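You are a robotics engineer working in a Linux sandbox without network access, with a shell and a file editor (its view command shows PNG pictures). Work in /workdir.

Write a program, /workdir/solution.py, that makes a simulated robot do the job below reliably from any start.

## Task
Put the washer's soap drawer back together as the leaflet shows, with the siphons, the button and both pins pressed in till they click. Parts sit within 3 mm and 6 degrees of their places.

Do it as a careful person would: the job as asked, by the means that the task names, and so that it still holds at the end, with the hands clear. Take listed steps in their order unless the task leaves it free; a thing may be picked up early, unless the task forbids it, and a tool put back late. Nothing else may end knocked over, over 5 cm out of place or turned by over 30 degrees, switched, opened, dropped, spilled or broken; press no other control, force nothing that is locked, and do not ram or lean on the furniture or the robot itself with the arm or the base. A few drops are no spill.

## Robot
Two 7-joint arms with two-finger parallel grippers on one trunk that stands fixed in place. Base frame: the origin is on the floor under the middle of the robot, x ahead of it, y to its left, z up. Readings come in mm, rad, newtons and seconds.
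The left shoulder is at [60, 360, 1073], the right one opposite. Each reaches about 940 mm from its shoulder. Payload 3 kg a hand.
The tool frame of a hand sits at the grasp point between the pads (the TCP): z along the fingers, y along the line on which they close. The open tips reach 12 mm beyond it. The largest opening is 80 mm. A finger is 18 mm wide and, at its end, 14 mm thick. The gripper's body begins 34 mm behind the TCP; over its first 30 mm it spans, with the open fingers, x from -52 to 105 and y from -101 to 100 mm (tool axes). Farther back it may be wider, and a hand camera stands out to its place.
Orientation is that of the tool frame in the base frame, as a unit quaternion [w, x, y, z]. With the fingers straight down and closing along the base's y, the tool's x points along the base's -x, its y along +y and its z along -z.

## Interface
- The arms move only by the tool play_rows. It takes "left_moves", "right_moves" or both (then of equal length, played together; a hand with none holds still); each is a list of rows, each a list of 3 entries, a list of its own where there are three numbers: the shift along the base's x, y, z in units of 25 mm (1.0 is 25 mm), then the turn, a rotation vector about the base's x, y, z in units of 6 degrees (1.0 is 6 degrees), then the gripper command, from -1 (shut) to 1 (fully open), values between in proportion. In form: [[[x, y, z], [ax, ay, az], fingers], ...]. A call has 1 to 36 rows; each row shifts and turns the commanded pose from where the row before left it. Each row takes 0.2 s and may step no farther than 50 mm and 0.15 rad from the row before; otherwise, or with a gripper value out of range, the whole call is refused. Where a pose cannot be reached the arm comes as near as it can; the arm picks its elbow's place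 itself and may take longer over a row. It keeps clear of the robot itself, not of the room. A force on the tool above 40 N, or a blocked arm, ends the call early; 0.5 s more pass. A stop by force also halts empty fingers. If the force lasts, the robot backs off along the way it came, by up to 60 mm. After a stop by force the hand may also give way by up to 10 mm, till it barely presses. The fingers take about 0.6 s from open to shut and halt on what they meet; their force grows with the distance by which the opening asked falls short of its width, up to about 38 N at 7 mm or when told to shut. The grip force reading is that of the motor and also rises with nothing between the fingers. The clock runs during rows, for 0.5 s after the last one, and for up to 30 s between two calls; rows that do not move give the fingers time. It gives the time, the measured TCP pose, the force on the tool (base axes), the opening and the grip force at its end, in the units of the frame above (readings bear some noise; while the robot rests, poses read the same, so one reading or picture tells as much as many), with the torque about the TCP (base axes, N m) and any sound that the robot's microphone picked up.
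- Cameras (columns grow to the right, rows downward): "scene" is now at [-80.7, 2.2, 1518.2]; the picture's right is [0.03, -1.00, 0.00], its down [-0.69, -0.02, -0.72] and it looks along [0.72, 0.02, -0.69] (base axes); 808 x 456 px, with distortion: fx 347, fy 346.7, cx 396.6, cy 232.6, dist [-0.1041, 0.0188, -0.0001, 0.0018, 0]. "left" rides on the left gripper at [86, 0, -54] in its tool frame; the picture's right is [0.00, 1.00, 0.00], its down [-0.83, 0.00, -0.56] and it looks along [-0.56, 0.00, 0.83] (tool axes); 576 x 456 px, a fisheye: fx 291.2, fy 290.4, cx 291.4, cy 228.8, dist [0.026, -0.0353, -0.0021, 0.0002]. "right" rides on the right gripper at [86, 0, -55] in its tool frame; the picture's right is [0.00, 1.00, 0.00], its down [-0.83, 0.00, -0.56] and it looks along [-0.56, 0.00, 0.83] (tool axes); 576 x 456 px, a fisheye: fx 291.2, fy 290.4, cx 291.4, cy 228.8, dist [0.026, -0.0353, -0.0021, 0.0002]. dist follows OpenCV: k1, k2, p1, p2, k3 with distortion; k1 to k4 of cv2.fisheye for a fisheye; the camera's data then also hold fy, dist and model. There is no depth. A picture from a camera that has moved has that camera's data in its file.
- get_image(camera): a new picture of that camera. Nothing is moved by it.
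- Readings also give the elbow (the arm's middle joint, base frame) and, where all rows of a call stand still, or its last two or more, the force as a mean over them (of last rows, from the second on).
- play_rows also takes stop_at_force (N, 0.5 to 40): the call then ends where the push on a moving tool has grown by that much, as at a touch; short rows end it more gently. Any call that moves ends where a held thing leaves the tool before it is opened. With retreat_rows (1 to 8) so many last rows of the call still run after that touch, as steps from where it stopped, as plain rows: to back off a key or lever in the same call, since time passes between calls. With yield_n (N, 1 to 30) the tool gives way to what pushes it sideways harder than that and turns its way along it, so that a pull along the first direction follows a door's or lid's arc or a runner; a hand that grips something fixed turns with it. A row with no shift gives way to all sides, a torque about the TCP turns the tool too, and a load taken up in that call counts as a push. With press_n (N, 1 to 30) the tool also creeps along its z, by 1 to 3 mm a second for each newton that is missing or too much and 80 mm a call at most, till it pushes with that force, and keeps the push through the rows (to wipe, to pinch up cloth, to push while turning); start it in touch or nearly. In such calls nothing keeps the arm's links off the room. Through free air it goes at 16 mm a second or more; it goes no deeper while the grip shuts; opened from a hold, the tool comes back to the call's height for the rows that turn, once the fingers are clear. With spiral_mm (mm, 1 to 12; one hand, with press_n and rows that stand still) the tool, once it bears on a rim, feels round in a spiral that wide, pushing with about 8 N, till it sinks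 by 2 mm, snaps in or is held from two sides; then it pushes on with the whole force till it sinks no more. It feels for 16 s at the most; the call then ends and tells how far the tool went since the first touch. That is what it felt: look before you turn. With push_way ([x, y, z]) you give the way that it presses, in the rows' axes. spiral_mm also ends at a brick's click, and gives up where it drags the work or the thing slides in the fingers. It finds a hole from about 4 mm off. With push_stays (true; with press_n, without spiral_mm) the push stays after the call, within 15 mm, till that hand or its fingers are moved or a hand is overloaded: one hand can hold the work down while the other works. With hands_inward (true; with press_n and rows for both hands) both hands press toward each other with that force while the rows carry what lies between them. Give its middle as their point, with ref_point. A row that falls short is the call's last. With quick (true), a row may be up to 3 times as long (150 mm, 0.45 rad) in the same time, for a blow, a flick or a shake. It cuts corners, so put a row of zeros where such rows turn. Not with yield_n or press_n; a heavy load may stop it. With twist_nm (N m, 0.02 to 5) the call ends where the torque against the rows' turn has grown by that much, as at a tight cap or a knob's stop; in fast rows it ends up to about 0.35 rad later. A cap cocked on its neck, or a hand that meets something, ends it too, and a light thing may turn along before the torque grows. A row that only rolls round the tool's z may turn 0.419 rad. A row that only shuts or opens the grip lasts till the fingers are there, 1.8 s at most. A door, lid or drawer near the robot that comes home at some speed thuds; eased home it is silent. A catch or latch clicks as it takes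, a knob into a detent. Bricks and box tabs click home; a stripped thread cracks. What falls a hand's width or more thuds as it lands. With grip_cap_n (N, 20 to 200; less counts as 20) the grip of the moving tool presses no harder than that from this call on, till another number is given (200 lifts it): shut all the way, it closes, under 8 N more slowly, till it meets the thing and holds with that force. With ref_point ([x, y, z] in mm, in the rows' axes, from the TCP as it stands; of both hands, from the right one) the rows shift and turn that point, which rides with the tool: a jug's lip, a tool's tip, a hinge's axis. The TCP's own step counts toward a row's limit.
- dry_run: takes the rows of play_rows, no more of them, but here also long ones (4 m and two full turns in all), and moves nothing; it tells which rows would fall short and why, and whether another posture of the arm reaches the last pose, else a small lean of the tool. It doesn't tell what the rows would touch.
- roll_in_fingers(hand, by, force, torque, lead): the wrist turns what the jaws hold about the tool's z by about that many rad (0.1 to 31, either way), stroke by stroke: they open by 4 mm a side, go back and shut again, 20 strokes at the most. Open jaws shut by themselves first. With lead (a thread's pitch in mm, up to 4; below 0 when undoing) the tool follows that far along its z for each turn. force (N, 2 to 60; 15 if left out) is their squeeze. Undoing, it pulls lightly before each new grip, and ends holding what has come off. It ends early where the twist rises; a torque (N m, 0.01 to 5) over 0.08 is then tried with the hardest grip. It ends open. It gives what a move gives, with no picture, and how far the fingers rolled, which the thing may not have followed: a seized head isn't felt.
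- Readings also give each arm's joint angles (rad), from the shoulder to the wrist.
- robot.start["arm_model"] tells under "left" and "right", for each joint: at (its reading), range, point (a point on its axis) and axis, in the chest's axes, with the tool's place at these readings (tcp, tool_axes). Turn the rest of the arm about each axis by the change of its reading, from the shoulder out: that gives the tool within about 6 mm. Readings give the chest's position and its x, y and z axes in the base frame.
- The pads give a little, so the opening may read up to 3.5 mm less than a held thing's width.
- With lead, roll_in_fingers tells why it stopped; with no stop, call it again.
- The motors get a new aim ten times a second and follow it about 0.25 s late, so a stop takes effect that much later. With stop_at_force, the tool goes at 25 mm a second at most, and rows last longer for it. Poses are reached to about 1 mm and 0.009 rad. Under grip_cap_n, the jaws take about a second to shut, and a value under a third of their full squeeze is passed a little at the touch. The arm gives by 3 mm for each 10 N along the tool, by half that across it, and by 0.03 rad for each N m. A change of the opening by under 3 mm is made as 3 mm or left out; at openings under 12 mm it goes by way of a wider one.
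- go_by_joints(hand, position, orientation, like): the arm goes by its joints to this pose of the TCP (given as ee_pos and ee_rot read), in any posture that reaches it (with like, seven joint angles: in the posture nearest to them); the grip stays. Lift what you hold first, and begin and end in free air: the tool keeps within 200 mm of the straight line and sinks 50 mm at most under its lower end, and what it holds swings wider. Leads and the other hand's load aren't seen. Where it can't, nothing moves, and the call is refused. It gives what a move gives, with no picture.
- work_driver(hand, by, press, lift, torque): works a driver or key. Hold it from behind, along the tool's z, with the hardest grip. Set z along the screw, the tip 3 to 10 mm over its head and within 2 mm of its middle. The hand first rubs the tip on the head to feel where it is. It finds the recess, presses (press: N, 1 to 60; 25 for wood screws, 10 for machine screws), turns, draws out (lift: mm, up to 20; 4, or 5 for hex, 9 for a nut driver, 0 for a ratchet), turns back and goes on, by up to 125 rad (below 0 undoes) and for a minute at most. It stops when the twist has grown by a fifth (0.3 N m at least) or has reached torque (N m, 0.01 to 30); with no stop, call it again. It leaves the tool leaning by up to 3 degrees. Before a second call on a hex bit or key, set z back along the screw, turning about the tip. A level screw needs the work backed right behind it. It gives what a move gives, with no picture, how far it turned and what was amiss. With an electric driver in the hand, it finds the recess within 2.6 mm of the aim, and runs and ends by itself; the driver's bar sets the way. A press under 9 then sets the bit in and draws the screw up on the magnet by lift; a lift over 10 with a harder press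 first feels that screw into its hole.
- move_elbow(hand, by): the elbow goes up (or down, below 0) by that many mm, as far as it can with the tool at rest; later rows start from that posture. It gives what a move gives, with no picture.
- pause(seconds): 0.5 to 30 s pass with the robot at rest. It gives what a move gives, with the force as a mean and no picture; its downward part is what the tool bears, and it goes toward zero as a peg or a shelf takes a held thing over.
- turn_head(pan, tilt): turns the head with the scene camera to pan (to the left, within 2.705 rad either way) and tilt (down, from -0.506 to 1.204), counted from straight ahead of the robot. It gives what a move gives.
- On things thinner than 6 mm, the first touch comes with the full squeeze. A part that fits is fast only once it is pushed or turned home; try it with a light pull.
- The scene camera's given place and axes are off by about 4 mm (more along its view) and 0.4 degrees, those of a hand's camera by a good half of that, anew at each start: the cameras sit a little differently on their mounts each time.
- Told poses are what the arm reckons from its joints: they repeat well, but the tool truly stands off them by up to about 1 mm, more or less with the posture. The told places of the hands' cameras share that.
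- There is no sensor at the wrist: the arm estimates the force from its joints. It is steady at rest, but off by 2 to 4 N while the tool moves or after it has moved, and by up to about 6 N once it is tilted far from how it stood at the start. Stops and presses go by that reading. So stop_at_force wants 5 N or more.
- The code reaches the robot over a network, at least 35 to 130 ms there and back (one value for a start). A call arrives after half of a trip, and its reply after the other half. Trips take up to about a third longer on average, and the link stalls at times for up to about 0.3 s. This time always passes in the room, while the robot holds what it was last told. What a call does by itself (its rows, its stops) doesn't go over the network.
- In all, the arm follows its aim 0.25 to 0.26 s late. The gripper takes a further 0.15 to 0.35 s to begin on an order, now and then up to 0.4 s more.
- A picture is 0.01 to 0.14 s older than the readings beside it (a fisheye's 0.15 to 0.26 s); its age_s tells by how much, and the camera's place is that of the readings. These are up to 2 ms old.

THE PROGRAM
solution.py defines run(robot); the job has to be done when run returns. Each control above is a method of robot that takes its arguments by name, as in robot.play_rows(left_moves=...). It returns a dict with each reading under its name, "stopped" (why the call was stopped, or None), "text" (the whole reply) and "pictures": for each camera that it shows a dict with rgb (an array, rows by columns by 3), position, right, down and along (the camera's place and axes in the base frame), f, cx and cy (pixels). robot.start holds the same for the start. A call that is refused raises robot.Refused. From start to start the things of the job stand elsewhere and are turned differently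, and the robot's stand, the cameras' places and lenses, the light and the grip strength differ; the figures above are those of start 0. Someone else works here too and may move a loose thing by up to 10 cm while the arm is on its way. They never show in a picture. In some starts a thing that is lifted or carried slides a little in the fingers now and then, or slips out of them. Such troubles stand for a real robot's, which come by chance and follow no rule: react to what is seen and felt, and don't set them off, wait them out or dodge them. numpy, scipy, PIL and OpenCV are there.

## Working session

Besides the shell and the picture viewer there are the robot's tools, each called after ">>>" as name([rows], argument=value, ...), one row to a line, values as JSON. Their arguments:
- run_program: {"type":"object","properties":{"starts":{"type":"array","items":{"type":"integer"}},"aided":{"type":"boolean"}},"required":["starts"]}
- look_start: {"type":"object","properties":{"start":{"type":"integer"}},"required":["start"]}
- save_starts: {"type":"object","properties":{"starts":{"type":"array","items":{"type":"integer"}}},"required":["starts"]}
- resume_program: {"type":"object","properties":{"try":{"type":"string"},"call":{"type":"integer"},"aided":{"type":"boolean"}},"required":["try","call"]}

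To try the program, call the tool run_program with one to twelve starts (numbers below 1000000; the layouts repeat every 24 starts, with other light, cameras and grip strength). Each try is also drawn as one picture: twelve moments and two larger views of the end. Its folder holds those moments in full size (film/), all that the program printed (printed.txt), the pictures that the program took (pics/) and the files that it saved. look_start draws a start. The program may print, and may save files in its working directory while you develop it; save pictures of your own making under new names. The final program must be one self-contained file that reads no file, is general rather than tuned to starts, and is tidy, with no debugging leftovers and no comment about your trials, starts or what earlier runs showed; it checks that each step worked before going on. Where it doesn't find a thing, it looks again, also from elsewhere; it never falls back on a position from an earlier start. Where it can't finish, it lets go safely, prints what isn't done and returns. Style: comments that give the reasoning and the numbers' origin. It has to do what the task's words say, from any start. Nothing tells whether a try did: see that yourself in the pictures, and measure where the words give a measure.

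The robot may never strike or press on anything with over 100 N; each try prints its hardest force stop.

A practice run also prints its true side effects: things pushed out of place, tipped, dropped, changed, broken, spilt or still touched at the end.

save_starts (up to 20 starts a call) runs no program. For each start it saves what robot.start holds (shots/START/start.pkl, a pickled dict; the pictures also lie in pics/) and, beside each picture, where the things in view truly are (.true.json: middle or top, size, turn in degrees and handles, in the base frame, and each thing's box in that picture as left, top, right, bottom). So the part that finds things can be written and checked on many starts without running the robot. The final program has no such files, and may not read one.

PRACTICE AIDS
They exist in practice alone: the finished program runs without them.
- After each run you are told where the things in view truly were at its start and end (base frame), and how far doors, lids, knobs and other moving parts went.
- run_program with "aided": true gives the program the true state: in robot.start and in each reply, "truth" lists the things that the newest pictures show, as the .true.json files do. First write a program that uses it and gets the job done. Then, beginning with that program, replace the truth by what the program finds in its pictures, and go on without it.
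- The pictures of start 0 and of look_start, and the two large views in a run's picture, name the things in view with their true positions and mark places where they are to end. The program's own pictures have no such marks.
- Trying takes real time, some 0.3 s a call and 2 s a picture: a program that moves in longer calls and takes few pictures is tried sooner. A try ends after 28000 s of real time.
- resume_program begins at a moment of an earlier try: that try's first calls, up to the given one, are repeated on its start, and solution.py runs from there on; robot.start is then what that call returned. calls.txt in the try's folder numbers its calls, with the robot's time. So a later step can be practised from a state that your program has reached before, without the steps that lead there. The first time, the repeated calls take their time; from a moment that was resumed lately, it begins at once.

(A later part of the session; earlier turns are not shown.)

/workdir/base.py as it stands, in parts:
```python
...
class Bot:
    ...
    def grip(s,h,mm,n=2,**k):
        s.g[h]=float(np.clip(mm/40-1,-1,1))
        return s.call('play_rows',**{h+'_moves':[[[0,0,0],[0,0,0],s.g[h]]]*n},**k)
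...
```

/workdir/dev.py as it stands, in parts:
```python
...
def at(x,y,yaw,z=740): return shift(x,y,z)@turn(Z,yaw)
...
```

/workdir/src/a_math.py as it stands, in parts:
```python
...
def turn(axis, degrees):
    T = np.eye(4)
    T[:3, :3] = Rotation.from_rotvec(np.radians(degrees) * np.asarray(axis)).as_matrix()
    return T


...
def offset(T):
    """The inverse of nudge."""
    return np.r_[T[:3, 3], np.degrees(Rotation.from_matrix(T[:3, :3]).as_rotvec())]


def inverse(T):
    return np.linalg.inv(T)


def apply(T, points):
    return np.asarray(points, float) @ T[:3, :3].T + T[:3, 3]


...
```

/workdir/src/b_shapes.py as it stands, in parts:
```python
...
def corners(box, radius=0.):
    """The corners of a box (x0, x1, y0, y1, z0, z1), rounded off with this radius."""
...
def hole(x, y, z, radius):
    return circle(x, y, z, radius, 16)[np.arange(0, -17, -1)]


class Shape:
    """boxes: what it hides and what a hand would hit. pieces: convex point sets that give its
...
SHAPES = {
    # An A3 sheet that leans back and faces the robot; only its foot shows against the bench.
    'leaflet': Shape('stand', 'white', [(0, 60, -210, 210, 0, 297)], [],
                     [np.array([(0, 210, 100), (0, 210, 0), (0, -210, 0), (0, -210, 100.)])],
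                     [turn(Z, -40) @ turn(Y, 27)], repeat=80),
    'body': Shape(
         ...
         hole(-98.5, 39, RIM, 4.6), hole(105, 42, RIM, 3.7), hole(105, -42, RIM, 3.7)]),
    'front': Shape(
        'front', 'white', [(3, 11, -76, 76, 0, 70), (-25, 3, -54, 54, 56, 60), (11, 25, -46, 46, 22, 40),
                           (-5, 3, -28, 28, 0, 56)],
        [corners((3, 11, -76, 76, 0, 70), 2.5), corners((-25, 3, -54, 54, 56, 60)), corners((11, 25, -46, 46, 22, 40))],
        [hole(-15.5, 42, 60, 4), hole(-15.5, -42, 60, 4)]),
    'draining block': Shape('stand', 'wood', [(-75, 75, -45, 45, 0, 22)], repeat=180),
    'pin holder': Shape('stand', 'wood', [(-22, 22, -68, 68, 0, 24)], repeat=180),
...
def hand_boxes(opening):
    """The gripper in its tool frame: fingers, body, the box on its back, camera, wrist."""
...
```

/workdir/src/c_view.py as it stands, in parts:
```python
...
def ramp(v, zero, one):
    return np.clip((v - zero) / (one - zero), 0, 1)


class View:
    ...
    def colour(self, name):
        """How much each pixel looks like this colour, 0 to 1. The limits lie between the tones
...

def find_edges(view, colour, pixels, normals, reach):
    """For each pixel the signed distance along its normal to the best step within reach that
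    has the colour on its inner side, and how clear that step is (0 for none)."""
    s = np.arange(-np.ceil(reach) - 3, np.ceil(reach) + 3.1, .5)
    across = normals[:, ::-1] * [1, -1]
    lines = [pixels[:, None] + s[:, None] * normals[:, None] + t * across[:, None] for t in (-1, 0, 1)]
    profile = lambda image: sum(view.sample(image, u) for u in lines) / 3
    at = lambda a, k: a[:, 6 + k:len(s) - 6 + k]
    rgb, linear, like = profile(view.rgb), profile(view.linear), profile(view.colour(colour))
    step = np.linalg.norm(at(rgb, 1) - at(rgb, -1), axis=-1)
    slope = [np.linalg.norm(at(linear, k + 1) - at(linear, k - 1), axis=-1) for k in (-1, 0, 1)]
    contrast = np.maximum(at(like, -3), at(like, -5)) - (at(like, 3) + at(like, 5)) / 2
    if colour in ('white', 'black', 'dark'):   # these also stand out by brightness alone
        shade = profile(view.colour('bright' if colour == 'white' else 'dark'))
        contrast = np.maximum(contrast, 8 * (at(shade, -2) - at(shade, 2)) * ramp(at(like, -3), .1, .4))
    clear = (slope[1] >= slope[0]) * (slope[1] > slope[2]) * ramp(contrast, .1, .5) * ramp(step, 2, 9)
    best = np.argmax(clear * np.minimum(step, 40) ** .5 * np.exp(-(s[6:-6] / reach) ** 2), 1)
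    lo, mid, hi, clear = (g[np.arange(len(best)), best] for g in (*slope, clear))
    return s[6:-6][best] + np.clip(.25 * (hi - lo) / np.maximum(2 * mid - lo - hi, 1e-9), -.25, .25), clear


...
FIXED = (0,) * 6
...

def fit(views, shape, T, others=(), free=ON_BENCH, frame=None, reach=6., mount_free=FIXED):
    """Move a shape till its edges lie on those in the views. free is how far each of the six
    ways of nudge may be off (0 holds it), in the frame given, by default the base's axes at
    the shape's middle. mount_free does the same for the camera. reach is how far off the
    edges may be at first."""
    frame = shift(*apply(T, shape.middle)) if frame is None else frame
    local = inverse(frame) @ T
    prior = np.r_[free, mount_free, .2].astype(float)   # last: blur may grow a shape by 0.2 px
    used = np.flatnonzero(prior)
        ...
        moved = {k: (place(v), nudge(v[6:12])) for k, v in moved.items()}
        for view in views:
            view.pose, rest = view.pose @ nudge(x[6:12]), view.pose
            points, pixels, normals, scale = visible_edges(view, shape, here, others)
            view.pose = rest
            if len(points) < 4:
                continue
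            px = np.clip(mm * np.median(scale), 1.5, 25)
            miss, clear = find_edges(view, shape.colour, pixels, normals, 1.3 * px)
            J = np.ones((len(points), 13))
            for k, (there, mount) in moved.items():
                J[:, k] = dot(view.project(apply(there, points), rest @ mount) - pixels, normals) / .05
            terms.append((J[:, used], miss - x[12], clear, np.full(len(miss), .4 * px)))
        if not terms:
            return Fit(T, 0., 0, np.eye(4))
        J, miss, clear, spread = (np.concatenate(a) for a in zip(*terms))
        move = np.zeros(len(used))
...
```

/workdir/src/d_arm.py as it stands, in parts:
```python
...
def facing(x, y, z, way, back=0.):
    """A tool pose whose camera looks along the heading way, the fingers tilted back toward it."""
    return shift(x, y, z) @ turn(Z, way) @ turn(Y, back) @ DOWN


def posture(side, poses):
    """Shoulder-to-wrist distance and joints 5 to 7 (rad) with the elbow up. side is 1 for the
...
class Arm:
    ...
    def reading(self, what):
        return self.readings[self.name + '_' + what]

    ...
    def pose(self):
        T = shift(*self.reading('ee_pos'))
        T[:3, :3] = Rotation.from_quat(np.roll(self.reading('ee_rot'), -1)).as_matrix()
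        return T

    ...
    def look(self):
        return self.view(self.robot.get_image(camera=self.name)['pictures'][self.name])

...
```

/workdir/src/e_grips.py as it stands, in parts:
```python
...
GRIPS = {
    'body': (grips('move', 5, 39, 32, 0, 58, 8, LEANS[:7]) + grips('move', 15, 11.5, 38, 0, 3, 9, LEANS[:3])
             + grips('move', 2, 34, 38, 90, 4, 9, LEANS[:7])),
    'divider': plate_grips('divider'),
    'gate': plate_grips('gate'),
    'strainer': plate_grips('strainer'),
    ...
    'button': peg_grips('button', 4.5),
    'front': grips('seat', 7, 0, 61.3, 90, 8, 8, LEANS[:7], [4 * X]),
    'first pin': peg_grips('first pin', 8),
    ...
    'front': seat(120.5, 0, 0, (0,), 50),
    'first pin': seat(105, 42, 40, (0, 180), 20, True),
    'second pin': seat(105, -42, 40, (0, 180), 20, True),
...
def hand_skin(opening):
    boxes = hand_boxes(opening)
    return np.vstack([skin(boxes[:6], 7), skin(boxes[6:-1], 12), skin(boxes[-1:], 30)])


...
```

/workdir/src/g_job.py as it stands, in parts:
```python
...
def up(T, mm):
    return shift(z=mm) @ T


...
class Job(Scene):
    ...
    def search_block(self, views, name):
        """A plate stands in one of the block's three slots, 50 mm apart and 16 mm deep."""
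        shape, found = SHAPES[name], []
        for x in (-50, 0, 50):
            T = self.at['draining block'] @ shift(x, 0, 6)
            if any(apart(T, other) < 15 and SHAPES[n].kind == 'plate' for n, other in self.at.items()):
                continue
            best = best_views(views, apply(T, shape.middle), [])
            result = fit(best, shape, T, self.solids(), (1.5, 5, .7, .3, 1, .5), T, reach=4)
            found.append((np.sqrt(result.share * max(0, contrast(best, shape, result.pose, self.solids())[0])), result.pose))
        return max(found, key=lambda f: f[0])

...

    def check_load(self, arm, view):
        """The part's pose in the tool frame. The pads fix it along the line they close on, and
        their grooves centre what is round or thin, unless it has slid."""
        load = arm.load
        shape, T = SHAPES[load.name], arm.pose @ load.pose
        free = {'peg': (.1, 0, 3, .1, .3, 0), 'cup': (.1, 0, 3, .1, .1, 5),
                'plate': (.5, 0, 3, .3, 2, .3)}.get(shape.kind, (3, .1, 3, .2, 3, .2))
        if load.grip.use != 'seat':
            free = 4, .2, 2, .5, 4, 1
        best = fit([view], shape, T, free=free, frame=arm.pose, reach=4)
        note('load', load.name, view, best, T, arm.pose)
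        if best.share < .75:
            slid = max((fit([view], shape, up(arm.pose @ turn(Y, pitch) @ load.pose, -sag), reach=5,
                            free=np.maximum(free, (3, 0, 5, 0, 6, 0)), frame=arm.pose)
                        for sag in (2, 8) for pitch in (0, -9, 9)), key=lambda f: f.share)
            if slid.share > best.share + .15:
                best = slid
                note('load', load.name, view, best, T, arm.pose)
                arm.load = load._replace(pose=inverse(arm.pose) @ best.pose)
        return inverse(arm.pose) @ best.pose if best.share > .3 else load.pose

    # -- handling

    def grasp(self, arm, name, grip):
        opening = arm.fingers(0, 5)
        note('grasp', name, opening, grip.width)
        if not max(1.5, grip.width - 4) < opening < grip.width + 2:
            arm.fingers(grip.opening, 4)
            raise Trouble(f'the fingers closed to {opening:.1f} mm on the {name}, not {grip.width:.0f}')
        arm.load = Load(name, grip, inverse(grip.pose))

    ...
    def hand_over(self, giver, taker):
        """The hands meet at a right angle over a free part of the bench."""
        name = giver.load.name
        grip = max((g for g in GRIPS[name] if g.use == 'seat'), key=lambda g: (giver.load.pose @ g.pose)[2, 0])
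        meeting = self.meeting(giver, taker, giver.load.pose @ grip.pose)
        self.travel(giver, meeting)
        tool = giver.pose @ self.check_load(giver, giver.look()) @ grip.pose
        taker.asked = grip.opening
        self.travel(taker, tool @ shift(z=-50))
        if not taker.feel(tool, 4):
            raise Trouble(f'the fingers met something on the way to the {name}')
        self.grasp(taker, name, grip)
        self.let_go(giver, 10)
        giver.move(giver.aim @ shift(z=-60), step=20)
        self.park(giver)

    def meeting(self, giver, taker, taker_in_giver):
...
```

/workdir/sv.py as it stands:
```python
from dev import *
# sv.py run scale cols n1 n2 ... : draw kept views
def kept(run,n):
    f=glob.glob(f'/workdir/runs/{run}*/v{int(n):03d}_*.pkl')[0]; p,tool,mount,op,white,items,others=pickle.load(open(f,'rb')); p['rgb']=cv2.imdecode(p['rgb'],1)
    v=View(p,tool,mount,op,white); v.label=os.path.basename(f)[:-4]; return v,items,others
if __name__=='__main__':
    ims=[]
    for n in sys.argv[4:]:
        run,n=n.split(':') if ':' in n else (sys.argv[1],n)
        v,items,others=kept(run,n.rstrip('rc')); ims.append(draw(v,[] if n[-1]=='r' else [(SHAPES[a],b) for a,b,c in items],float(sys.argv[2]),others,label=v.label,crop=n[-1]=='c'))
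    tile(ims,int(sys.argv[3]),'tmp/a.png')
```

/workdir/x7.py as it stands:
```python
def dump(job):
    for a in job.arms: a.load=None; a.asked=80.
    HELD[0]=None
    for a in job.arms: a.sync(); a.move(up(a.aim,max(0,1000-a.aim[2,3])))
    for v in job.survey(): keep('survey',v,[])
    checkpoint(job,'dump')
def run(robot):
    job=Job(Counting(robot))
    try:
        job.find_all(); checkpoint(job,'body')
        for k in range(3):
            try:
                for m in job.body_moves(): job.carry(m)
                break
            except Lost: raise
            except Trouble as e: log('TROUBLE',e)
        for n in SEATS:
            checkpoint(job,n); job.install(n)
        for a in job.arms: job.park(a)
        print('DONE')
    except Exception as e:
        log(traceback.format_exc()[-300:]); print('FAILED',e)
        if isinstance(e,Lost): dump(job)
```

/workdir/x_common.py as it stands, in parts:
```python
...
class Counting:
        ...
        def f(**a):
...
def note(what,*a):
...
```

View /workdir/tmp/a.png

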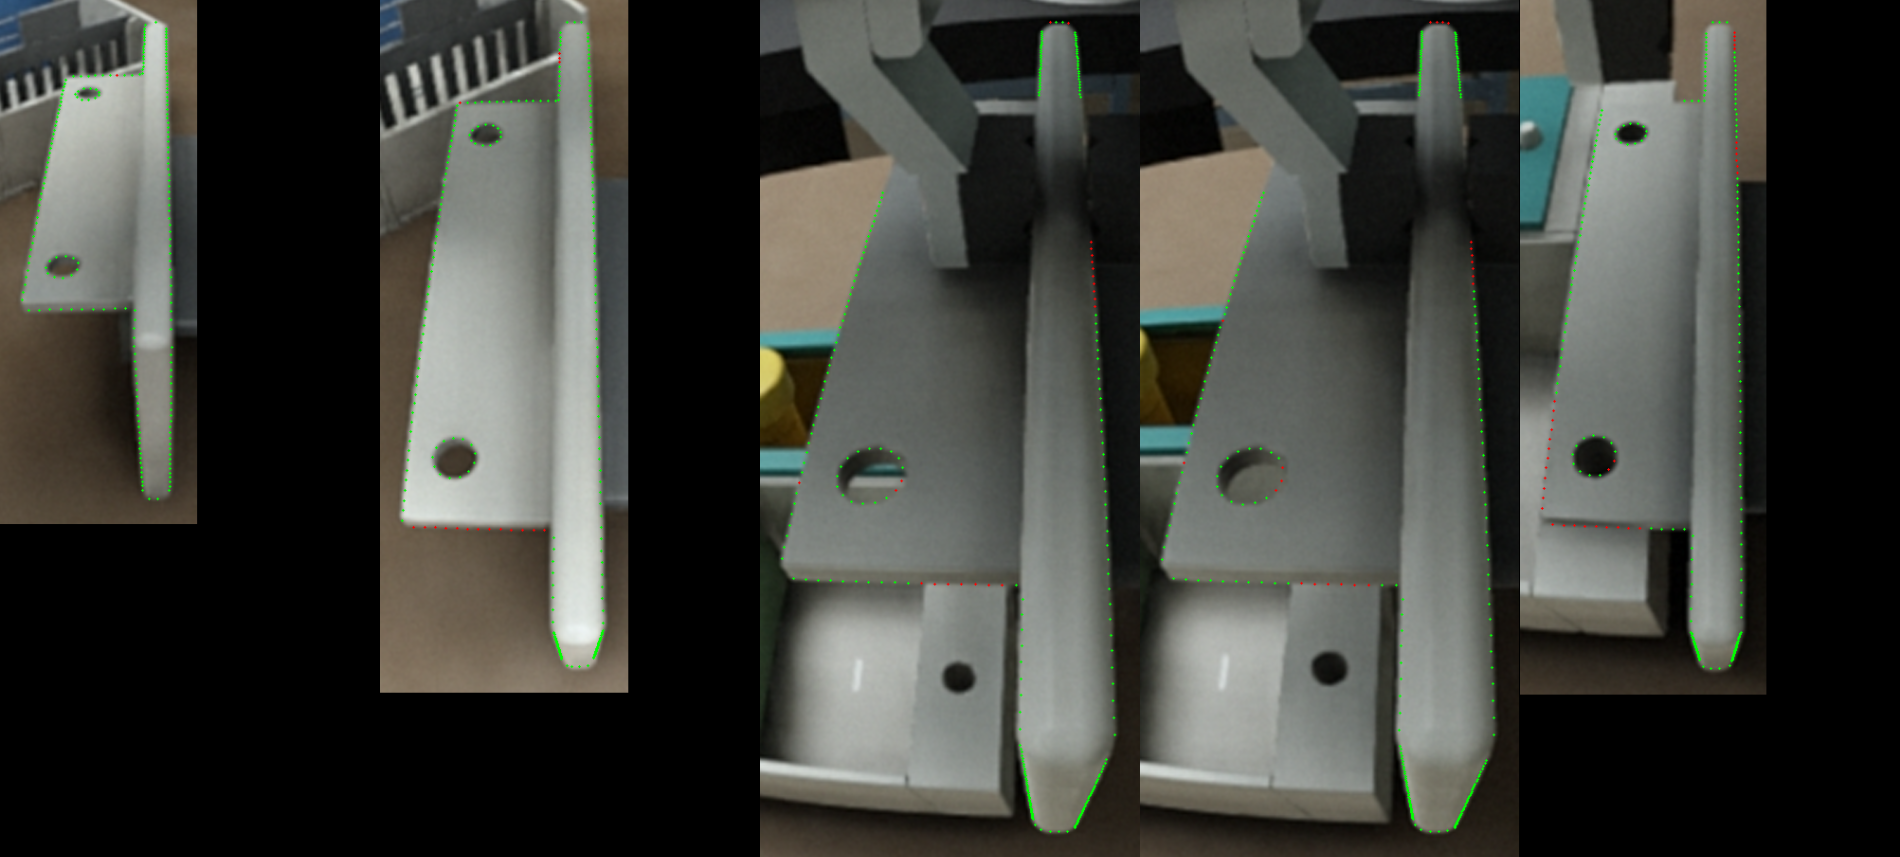

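```bash
cd /workdir && python - <<'E'
s=open('src/b_shapes.py').read()
a=s.index("    'front': Shape("); b=s.index("    'draining block'")
s=s[:a]+'''    'front': Shape(
        'front', 'white', [(3, 11, -76, 76, 0, 70), (-24, 3, -55, 55, 55, 58), (11, 25, -46, 46, 22, 40),
                           (-5, 3, -28, 28, 0, 55)],
        [corners((3, 10.7, -76, 76, 0, 70), 2), corners((-24, 4, -55, 55, 56, 58))],
        [hole(-15.5, 42, 58, 4), hole(-15.5, -42, 58, 4)]),
'''+s[b:]
open('src/b_shapes.py','w').write(s)
s=open('src/e_grips.py').read()
s=s.replace("7, 0, 61.3, 90","6.9, 0, 59.5, 90").replace("42, 40, (0, 180), 20","42, 38, (0, 180), 20")
open('src/e_grips.py','w').write(s)
s=open('src/c_view.py').read()
s=s.replace("def find_edges(view, colour, pixels, normals, reach):","def find_edges(view, colour, pixels, normals, reach, plain=False):")
s=s.replace('''has the colour on its inner side, and how clear that step is (0 for none)."""''','''has the colour on its inner side, and how clear that step is (0 for none). With plain, the
    outer side may be another shade of that colour."""''')
s=s.replace("    clear = (slope[1] >= slope[0])","    if plain:\n        contrast = np.maximum(contrast, .4 * ramp(at(like, -4), .2, .6) * ramp(step, 5, 15))\n    clear = (slope[1] >= slope[0])")
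s=s.replace("reach=6., mount_free=FIXED):","reach=6., mount_free=FIXED, plain=False):").replace("normals, 1.3 * px)","normals, 1.3 * px, plain)")
open('src/c_view.py','w').write(s)
s=open('src/g_job.py').read()
a=s.index("    def check_load(self"); b=s.index("    # -- handling")
s=s[:a]+'''    def check_load(self, arm, view):
        """The part's pose in the tool frame. The pads fix it along the line they close on, and
        their grooves centre what is round or thin, unless it has slid."""
        load = arm.load
        shape, T = SHAPES[load.name], arm.pose @ load.pose
        free = {'peg': (0, 0, 3, 0, 0, 0), 'cup': (.1, 0, 3, .1, .1, 5),
                'plate': (.5, 0, 3, .3, 2, .3)}.get(shape.kind, (3, .1, 3, .2, 3, .2))
        if load.grip.use != 'seat':
            free = 4, .2, 2, .5, 4, 1
        best = fit([view], shape, T, free=free, frame=arm.pose, reach=4, plain=True)
        note('load', load.name, view, best, T, arm.pose)
        if best.share < .7:
            rigid = shape.kind == 'peg' and load.grip.use == 'seat'
            slid = max((fit([view], shape, up(arm.pose @ turn(Y, pitch) @ load.pose, -sag), reach=5, frame=arm.pose,
                            free=free if rigid else np.maximum(free, (3, 0, 5, 0, 6, 0)), plain=True)
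                        for sag in (-3, 3, 8) for pitch in ((0,) if rigid else (0, -9, 9))), key=lambda f: f.share)
            if slid.share > best.share + .15 and slid.count > 30:
                best = slid
                note('load', load.name, view, best, T, arm.pose)
                arm.load = load._replace(pose=inverse(arm.pose) @ best.pose)
        return inverse(arm.pose) @ best.pose if best.share > .4 and best.count > 30 else load.pose

'''+s[b:]
a=s.index("        grip = max((g for g in GRIPS[name] if g.use == 'seat')"); b=s.index("        meeting = self.meeting(")
s=s[:a]+'''        grip = GRIPS[name][0]
        roll = max((turn(Z, 90), turn(Z, -90)), key=lambda R: (giver.load.pose @ R @ grip.pose)[1, 0] * -giver.side)
'''+s[b:]
s=s.replace("giver.load.pose @ grip.pose)\n","giver.load.pose @ roll @ grip.pose)\n").replace("self.check_load(giver, giver.look()) @ grip.pose","self.check_load(giver, giver.look()) @ roll @ grip.pose")
s=s.replace("        self.grasp(taker, name, grip)\n","        note('meet', offset(inverse(tool) @ taker.pose))\n        self.grasp(taker, name, grip)\n        note('forces', np.array(giver.reading('wrist_force')), np.array(taker.reading('wrist_force')))\n")
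open('src/g_job.py','w').write(s)
E
cat > t22.py <<'E'
from sv import *
for side in (1,-1):
    G=facing(520,0,860,-90*side,-45); g=[g for g in GRIPS['first pin'] if g.use=='pass'][0]; L=inverse(g.pose); grip=GRIPS['first pin'][0]
    roll=max((turn(Z, 90), turn(Z, -90)), key=lambda R: (L @ R @ grip.pose)[1, 0] * -side)
    T=G@L@roll@grip.pose; print(side,'camera side',T[:3,0],'z',T[:3,2],np.ravel(posture(-side,T)),np.ravel(posture(side,G)))
    p=apply(inverse(G)@T,hand_skin(30)); b=hand_boxes(5); print('gap',np.linalg.norm(p[:,None]-np.clip(p[:,None],b[:,:,0],b[:,:,1]),axis=-1).min(0))
for run,n in (('019_start8',64),('019_start8',67),('019_start3',40),('019_start3',38),('018_start8',26)):
    v,items,others=kept(run,n); a,b,c=items[0]; f=fit([v],SHAPES[a],c,free=(0,0,3,0,0,3),frame=v.tool,reach=4,plain=True); print(f.share,offset(inverse(v.tool)@f.pose@inverse(c)@v.tool))
E
python t22.py; ./mk.sh x7.py; bash all13.sh 2>&1 | tail -5; python t15.py >/dev/null 2>&1
```

```text
1 camera side [-1. -0.  0.] z [-0.    0.73 -0.68] [457.5    1.49   0.69  -0.77] [471.05   1.5    0.64  -2.31]
gap [ 6.88  4.95  6.74  6.88  4.95  6.74  9.69 17.09 10.12 89.65 58.05 10.47]
-1 camera side [-1.  0.  0.] z [-0.   -0.73 -0.68] [457.5    1.49   0.69  -0.77] [471.05   1.5    0.64  -2.31]
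gap [ 6.88  4.95  6.74  6.88  4.95  6.74  9.69 17.09 10.12 89.65 58.05 10.47]
0.5416666666666666 [-0.    0.    1.58  0.   -0.    0.99]
0.5368421052631579 [ 0.   -0.   -0.09 -0.    0.   -4.7 ]
0.9565217391304348 [0.   0.   1.11 0.   0.   0.66]
0.9247311827956989 [-0.    0.    0.98 -0.   -0.   -0.65]
0.5425101214574899 [ 0.   -0.   -1.43  0.   -0.    0.34]
19 7s fro80 E7/-0
20 7s fro63 E7/-0 draock51 secpin54
21 6s fro72 E8/-1
22 7s fro72 E7/0
23 7s fro90 E8/-0
```

```bash
cd /workdir; ls; wc -l src/*.py x_common.py x7.py
```

```text
all13.sh
all17.sh
base.py
crop.py
dev.py
ex1.py
ex2.py
ex3.py
ex4.py
kin_test.py
log.txt
mk.sh
pics
rect.py
runs
shots
solution.py
src
start0
sv
sv.py
t1.py
t10.py
t11.py
t12.py
t13.py
t14.py
t15.py
t16.py
t17.py
t18.py
t19.py
t2.py
t20.py
t21.py
t22.py
t3.py
t4.py
t5.py
t6.py
t7.py
t8.py
t9.py
tmp
truths.py
vw.py
x5.py
x6.py
x7.py
x8.py
x_common.py
   65 src/a_math.py
  133 src/b_shapes.py
  330 src/c_view.py
  174 src/d_arm.py
  140 src/e_grips.py
  187 src/f_plan.py
  309 src/g_job.py
   42 x_common.py
   23 x7.py
 1403 total
```

```bash
cd /workdir; cat src/a_math.py src/b_shapes.py
```

```text
import copy
import functools
import itertools
from collections import namedtuple

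import cv2
import numpy as np
from scipy.spatial.transform import Rotation

# ------------------------------------------------------------------ geometry
# Lengths are mm, angles degrees unless said otherwise. A pose is a 4 x 4 matrix.

X, Y, Z = np.eye(3)


def unit(v):
    return v / np.maximum(np.linalg.norm(v, axis=-1, keepdims=True), 1e-9)


def dot(a, b):
    return (a * b).sum(-1)


def shift(x=0., y=0., z=0.):
    T = np.eye(4)
    T[:3, 3] = x, y, z
    return T


def turn(axis, degrees):
    T = np.eye(4)
    T[:3, :3] = Rotation.from_rotvec(np.radians(degrees) * np.asarray(axis)).as_matrix()
    return T


def nudge(d):
    """The pose made of a shift d[:3] and a rotation vector d[3:] in degrees."""
    return shift(*d[:3]) @ turn(np.asarray(d[3:6]), 1.)


def offset(T):
    """The inverse of nudge."""
    return np.r_[T[:3, 3], np.degrees(Rotation.from_matrix(T[:3, :3]).as_rotvec())]


def inverse(T):
    return np.linalg.inv(T)


def apply(T, points):
    return np.asarray(points, float) @ T[:3, :3].T + T[:3, 3]


def heading(v):
    return np.degrees(np.arctan2(v[1], v[0]))


def angle(a, b):
    return np.degrees(np.arccos(np.clip(dot(unit(a), unit(b)), -1, 1)))


def apart(A, B):
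    return np.linalg.norm(A[:3, 3] - B[:3, 3])


# -------------------------------------------------------------------- shapes
# The sizes were measured in close pictures of the parts. Each shape has its origin in the
# middle of its underside and z up, as it stands in the finished drawer.

def corners(box, radius=0.):
    """The corners of a box (x0, x1, y0, y1, z0, z1), rounded off with this radius."""
    b = np.reshape(box, (3, 2)).astype(float)
    points = np.array(list(itertools.product(*(b + [radius, -radius]))))
    if not radius:
        return points
    ways = unit(np.array([w for w in itertools.product((0., 1.), repeat=3) if any(w)]))
    return np.vstack([p + radius * ways * np.sign(p - b.mean(1)) for p in points])


def circle(x, y, z, radius, n=24):
    a = np.arange(n) * 2 * np.pi / n
    return np.c_[x + radius * np.cos(a), y + radius * np.sin(a), np.full(n, float(z))]


def turned(*profile):
    """A convex turned piece from (radius, height) pairs."""
    return np.vstack([circle(0, 0, z, r) for r, z in profile])


def outline(z, *points):
    return np.array([(x, y, z) for x, y in points + points[:1]], float)


def window(x0, x1, y0, y1, z):
    return outline(z, (x0, y0), (x0, y1), (x1, y1), (x1, y0))


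def hole(x, y, z, radius):
    return circle(x, y, z, radius, 16)[np.arange(0, -17, -1)]


class Shape:
    """boxes: what it hides and what a hand would hit. pieces: convex point sets that give its
    silhouette. rims: further edges, with the bright or coloured face on their left.
    rests: how it can lie on the bench. repeat: the turn after which it looks the same."""

    def __init__(self, kind, colour, boxes, pieces=None, rims=(), rests=(np.eye(4),), repeat=360):
        self.kind, self.colour, self.rims, self.repeat = kind, colour, rims, repeat
        self.boxes = np.array(boxes, float).reshape(-1, 3, 2)
        self.pieces = [corners(b) for b in boxes] if pieces is None else pieces
        self.points = np.vstack(self.pieces or rims)
        self.middle = (self.points.min(0) + self.points.max(0)) / 2
        self.radius = np.linalg.norm(self.points - self.middle, axis=1).max()
        self.rests = [self.grounded(R @ shift(*-self.middle), 0) for R in rests]

    def grounded(self, T, level):
        """The pose T raised or lowered till the shape touches that level."""
        return shift(z=level - apply(T, self.points)[:, 2].min()) @ T


def plate_shape(colour, shoulder, tab, top):
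    return Shape('plate', colour, [(-1.5, 1.5, -37, 37, 0, shoulder), (-1.5, 1.5, -tab, tab, shoulder, top)],
                 rests=[turn(Y, 90)])


def cup_shape(colour):
    """A beaded rim on a wall that tapers toward the foot."""
    ring = lambda x, y, z, r: [c + np.sign(c) * (x - r, y - r, 0) for c in circle(1e-6, 1e-6, z, r, 16)]
    return Shape('cup', colour, [(-31, 31, -25, 25, 0, 44)],
                 [np.array(ring(30.6, 24.2, 44, 1.5) + ring(31.2, 24.8, 43.4, 1.5) + ring(31.2, 24.8, 42.5, 1.5)),
                  np.array(ring(31.6, 25.4, 43, 4.3) + ring(29.8, 24, 0, 4.3))], repeat=180)


def peg_shape(colour, shank, head, lean):
    """shank and head are profiles for turned; lean is how it lies on its side."""
    (r, length), (R, top) = max(shank), (max(head)[0], head[-1][1])
    return Shape('peg', colour, [(-r, r, -r, r, 0, length), (-R, R, -R, R, length, top)],
                 [turned(*shank, (r, length + 2)), turned(*head)], rests=[turn(Y, lean)])


def siphon_shape(colour):
    return peg_shape(colour, [(8.5, 0), (9, .6), (9, 40)], [(9, 40), (11.5, 42.4), (11.5, 52.6), (10.1, 54)], 86.5)


PIN = peg_shape('black', [(1.7, 0), (3, 2.5), (3, 20)], [(8, 20.1), (8, 31.8), (6.8, 33)], 92)
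RIM = 55   # height of the body's top
SHAPES = {
    # An A3 sheet that leans back and faces the robot; only its foot shows against the bench.
    'leaflet': Shape('stand', 'white', [(0, 60, -210, 210, 0, 297)], [],
                     [np.array([(0, 210, 100), (0, 210, 0), (0, -210, 0), (0, -210, 100.)])],
                     [turn(Z, -40) @ turn(Y, 27)], repeat=80),
    'body': Shape(
        'body', 'white', [(-115, 115, -68, 68, 0, RIM), (115, 122, -20, 20, 0, 50)], None,
        [outline(RIM, (115, -68), (115, 68), (-115, 68), (-115, 10), (95, 10), (95, -65), (-115, -65), (-115, -68)),
         window(-64, 0, 13, 65, RIM), window(4, 68, 13, 65, RIM),
         hole(-98.5, 39, RIM, 4.6), hole(105, 42, RIM, 3.7), hole(105, -42, RIM, 3.7)]),
    'front': Shape(
        'front', 'white', [(3, 11, -76, 76, 0, 70), (-24, 3, -55, 55, 55, 58), (11, 25, -46, 46, 22, 40),
                           (-5, 3, -28, 28, 0, 55)],
        [corners((3, 10.7, -76, 76, 0, 70), 2), corners((-24, 4, -55, 55, 56, 58))],
        [hole(-15.5, 42, 58, 4), hole(-15.5, -42, 58, 4)]),
    'draining block': Shape('stand', 'wood', [(-75, 75, -45, 45, 0, 22)], repeat=180),
    'pin holder': Shape('stand', 'wood', [(-22, 22, -68, 68, 0, 24)], repeat=180),
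    'divider': plate_shape('green', 50, 22, 65),
    'gate': plate_shape('blue', 46, 16, 66),
    'strainer': plate_shape('grey', 50, 13, 64),
    'bleach cup': cup_shape('yellow'),
    'softener cup': cup_shape('pink'),
    'cover': Shape(
        'cover', 'teal', [(-86, 86, 20, 27, 0, 3), (-86, 86, -27, -20, 0, 3), (66, 86, -27, 27, 0, 3),
                          (-86, -66, -27, 27, 0, 3), (-6, 6, -20, 20, 0, 18)], None,
        [hole(78, 0, 3, 3.7), hole(-78, 0, 3, 3.7)], repeat=180),
    'bleach siphon': siphon_shape('yellow'),
    'softener siphon': siphon_shape('pink'),
    'button': peg_shape('red', [(2.3, 0), (4, 2.5), (4, 16)], [(11, 16.1), (11, 27.7), (9.7, 29)], 91),
    'first pin': PIN,
    'second pin': PIN,
}


def hand_boxes(opening):
    """The gripper in its tool frame: fingers, body, the box on its back, camera, wrist."""
    g = opening / 2
    boxes = [(-9, 9, g, g + 14.5, -6, 12), (-10, 10, g + 8, g + 21, -14, -6), (-11, 11, g + 12, g + 27, -34, -14)]
    boxes += [(x0, x1, -y1, -y0, z0, z1) for x0, x1, y0, y1, z0, z1 in boxes]
    return np.array(boxes + [(-23, 23, -101, 101, -50, -34), (-32, 32, -104, 104, -110, -50),
                             (-52, -23, -21, 21, -92, -48), (72, 106, -13, 13, -78, -45),
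                             (23, 72, -6, 6, -100, -68), (-55, 55, -55, 55, -250, -100)], float).reshape(-1, 3, 2)


def pad_shape(opening):
    """The edges of the two black finger pads as the hand's own camera sees them."""
    g = opening / 2
    lines = [np.array([(9, g + .5, 9.5), (9, g + 9.3, 9.5), (9, g + 9.3, -5.5)]),
             np.array([(8, g + 8, -5.5), (-9, g + 8, -5.5), (-9, g + 1, -5.5)])]
    return Shape('pads', 'dark', [], [], [l[::-1] for l in lines] + [l * [1, -1, 1] for l in lines])
```

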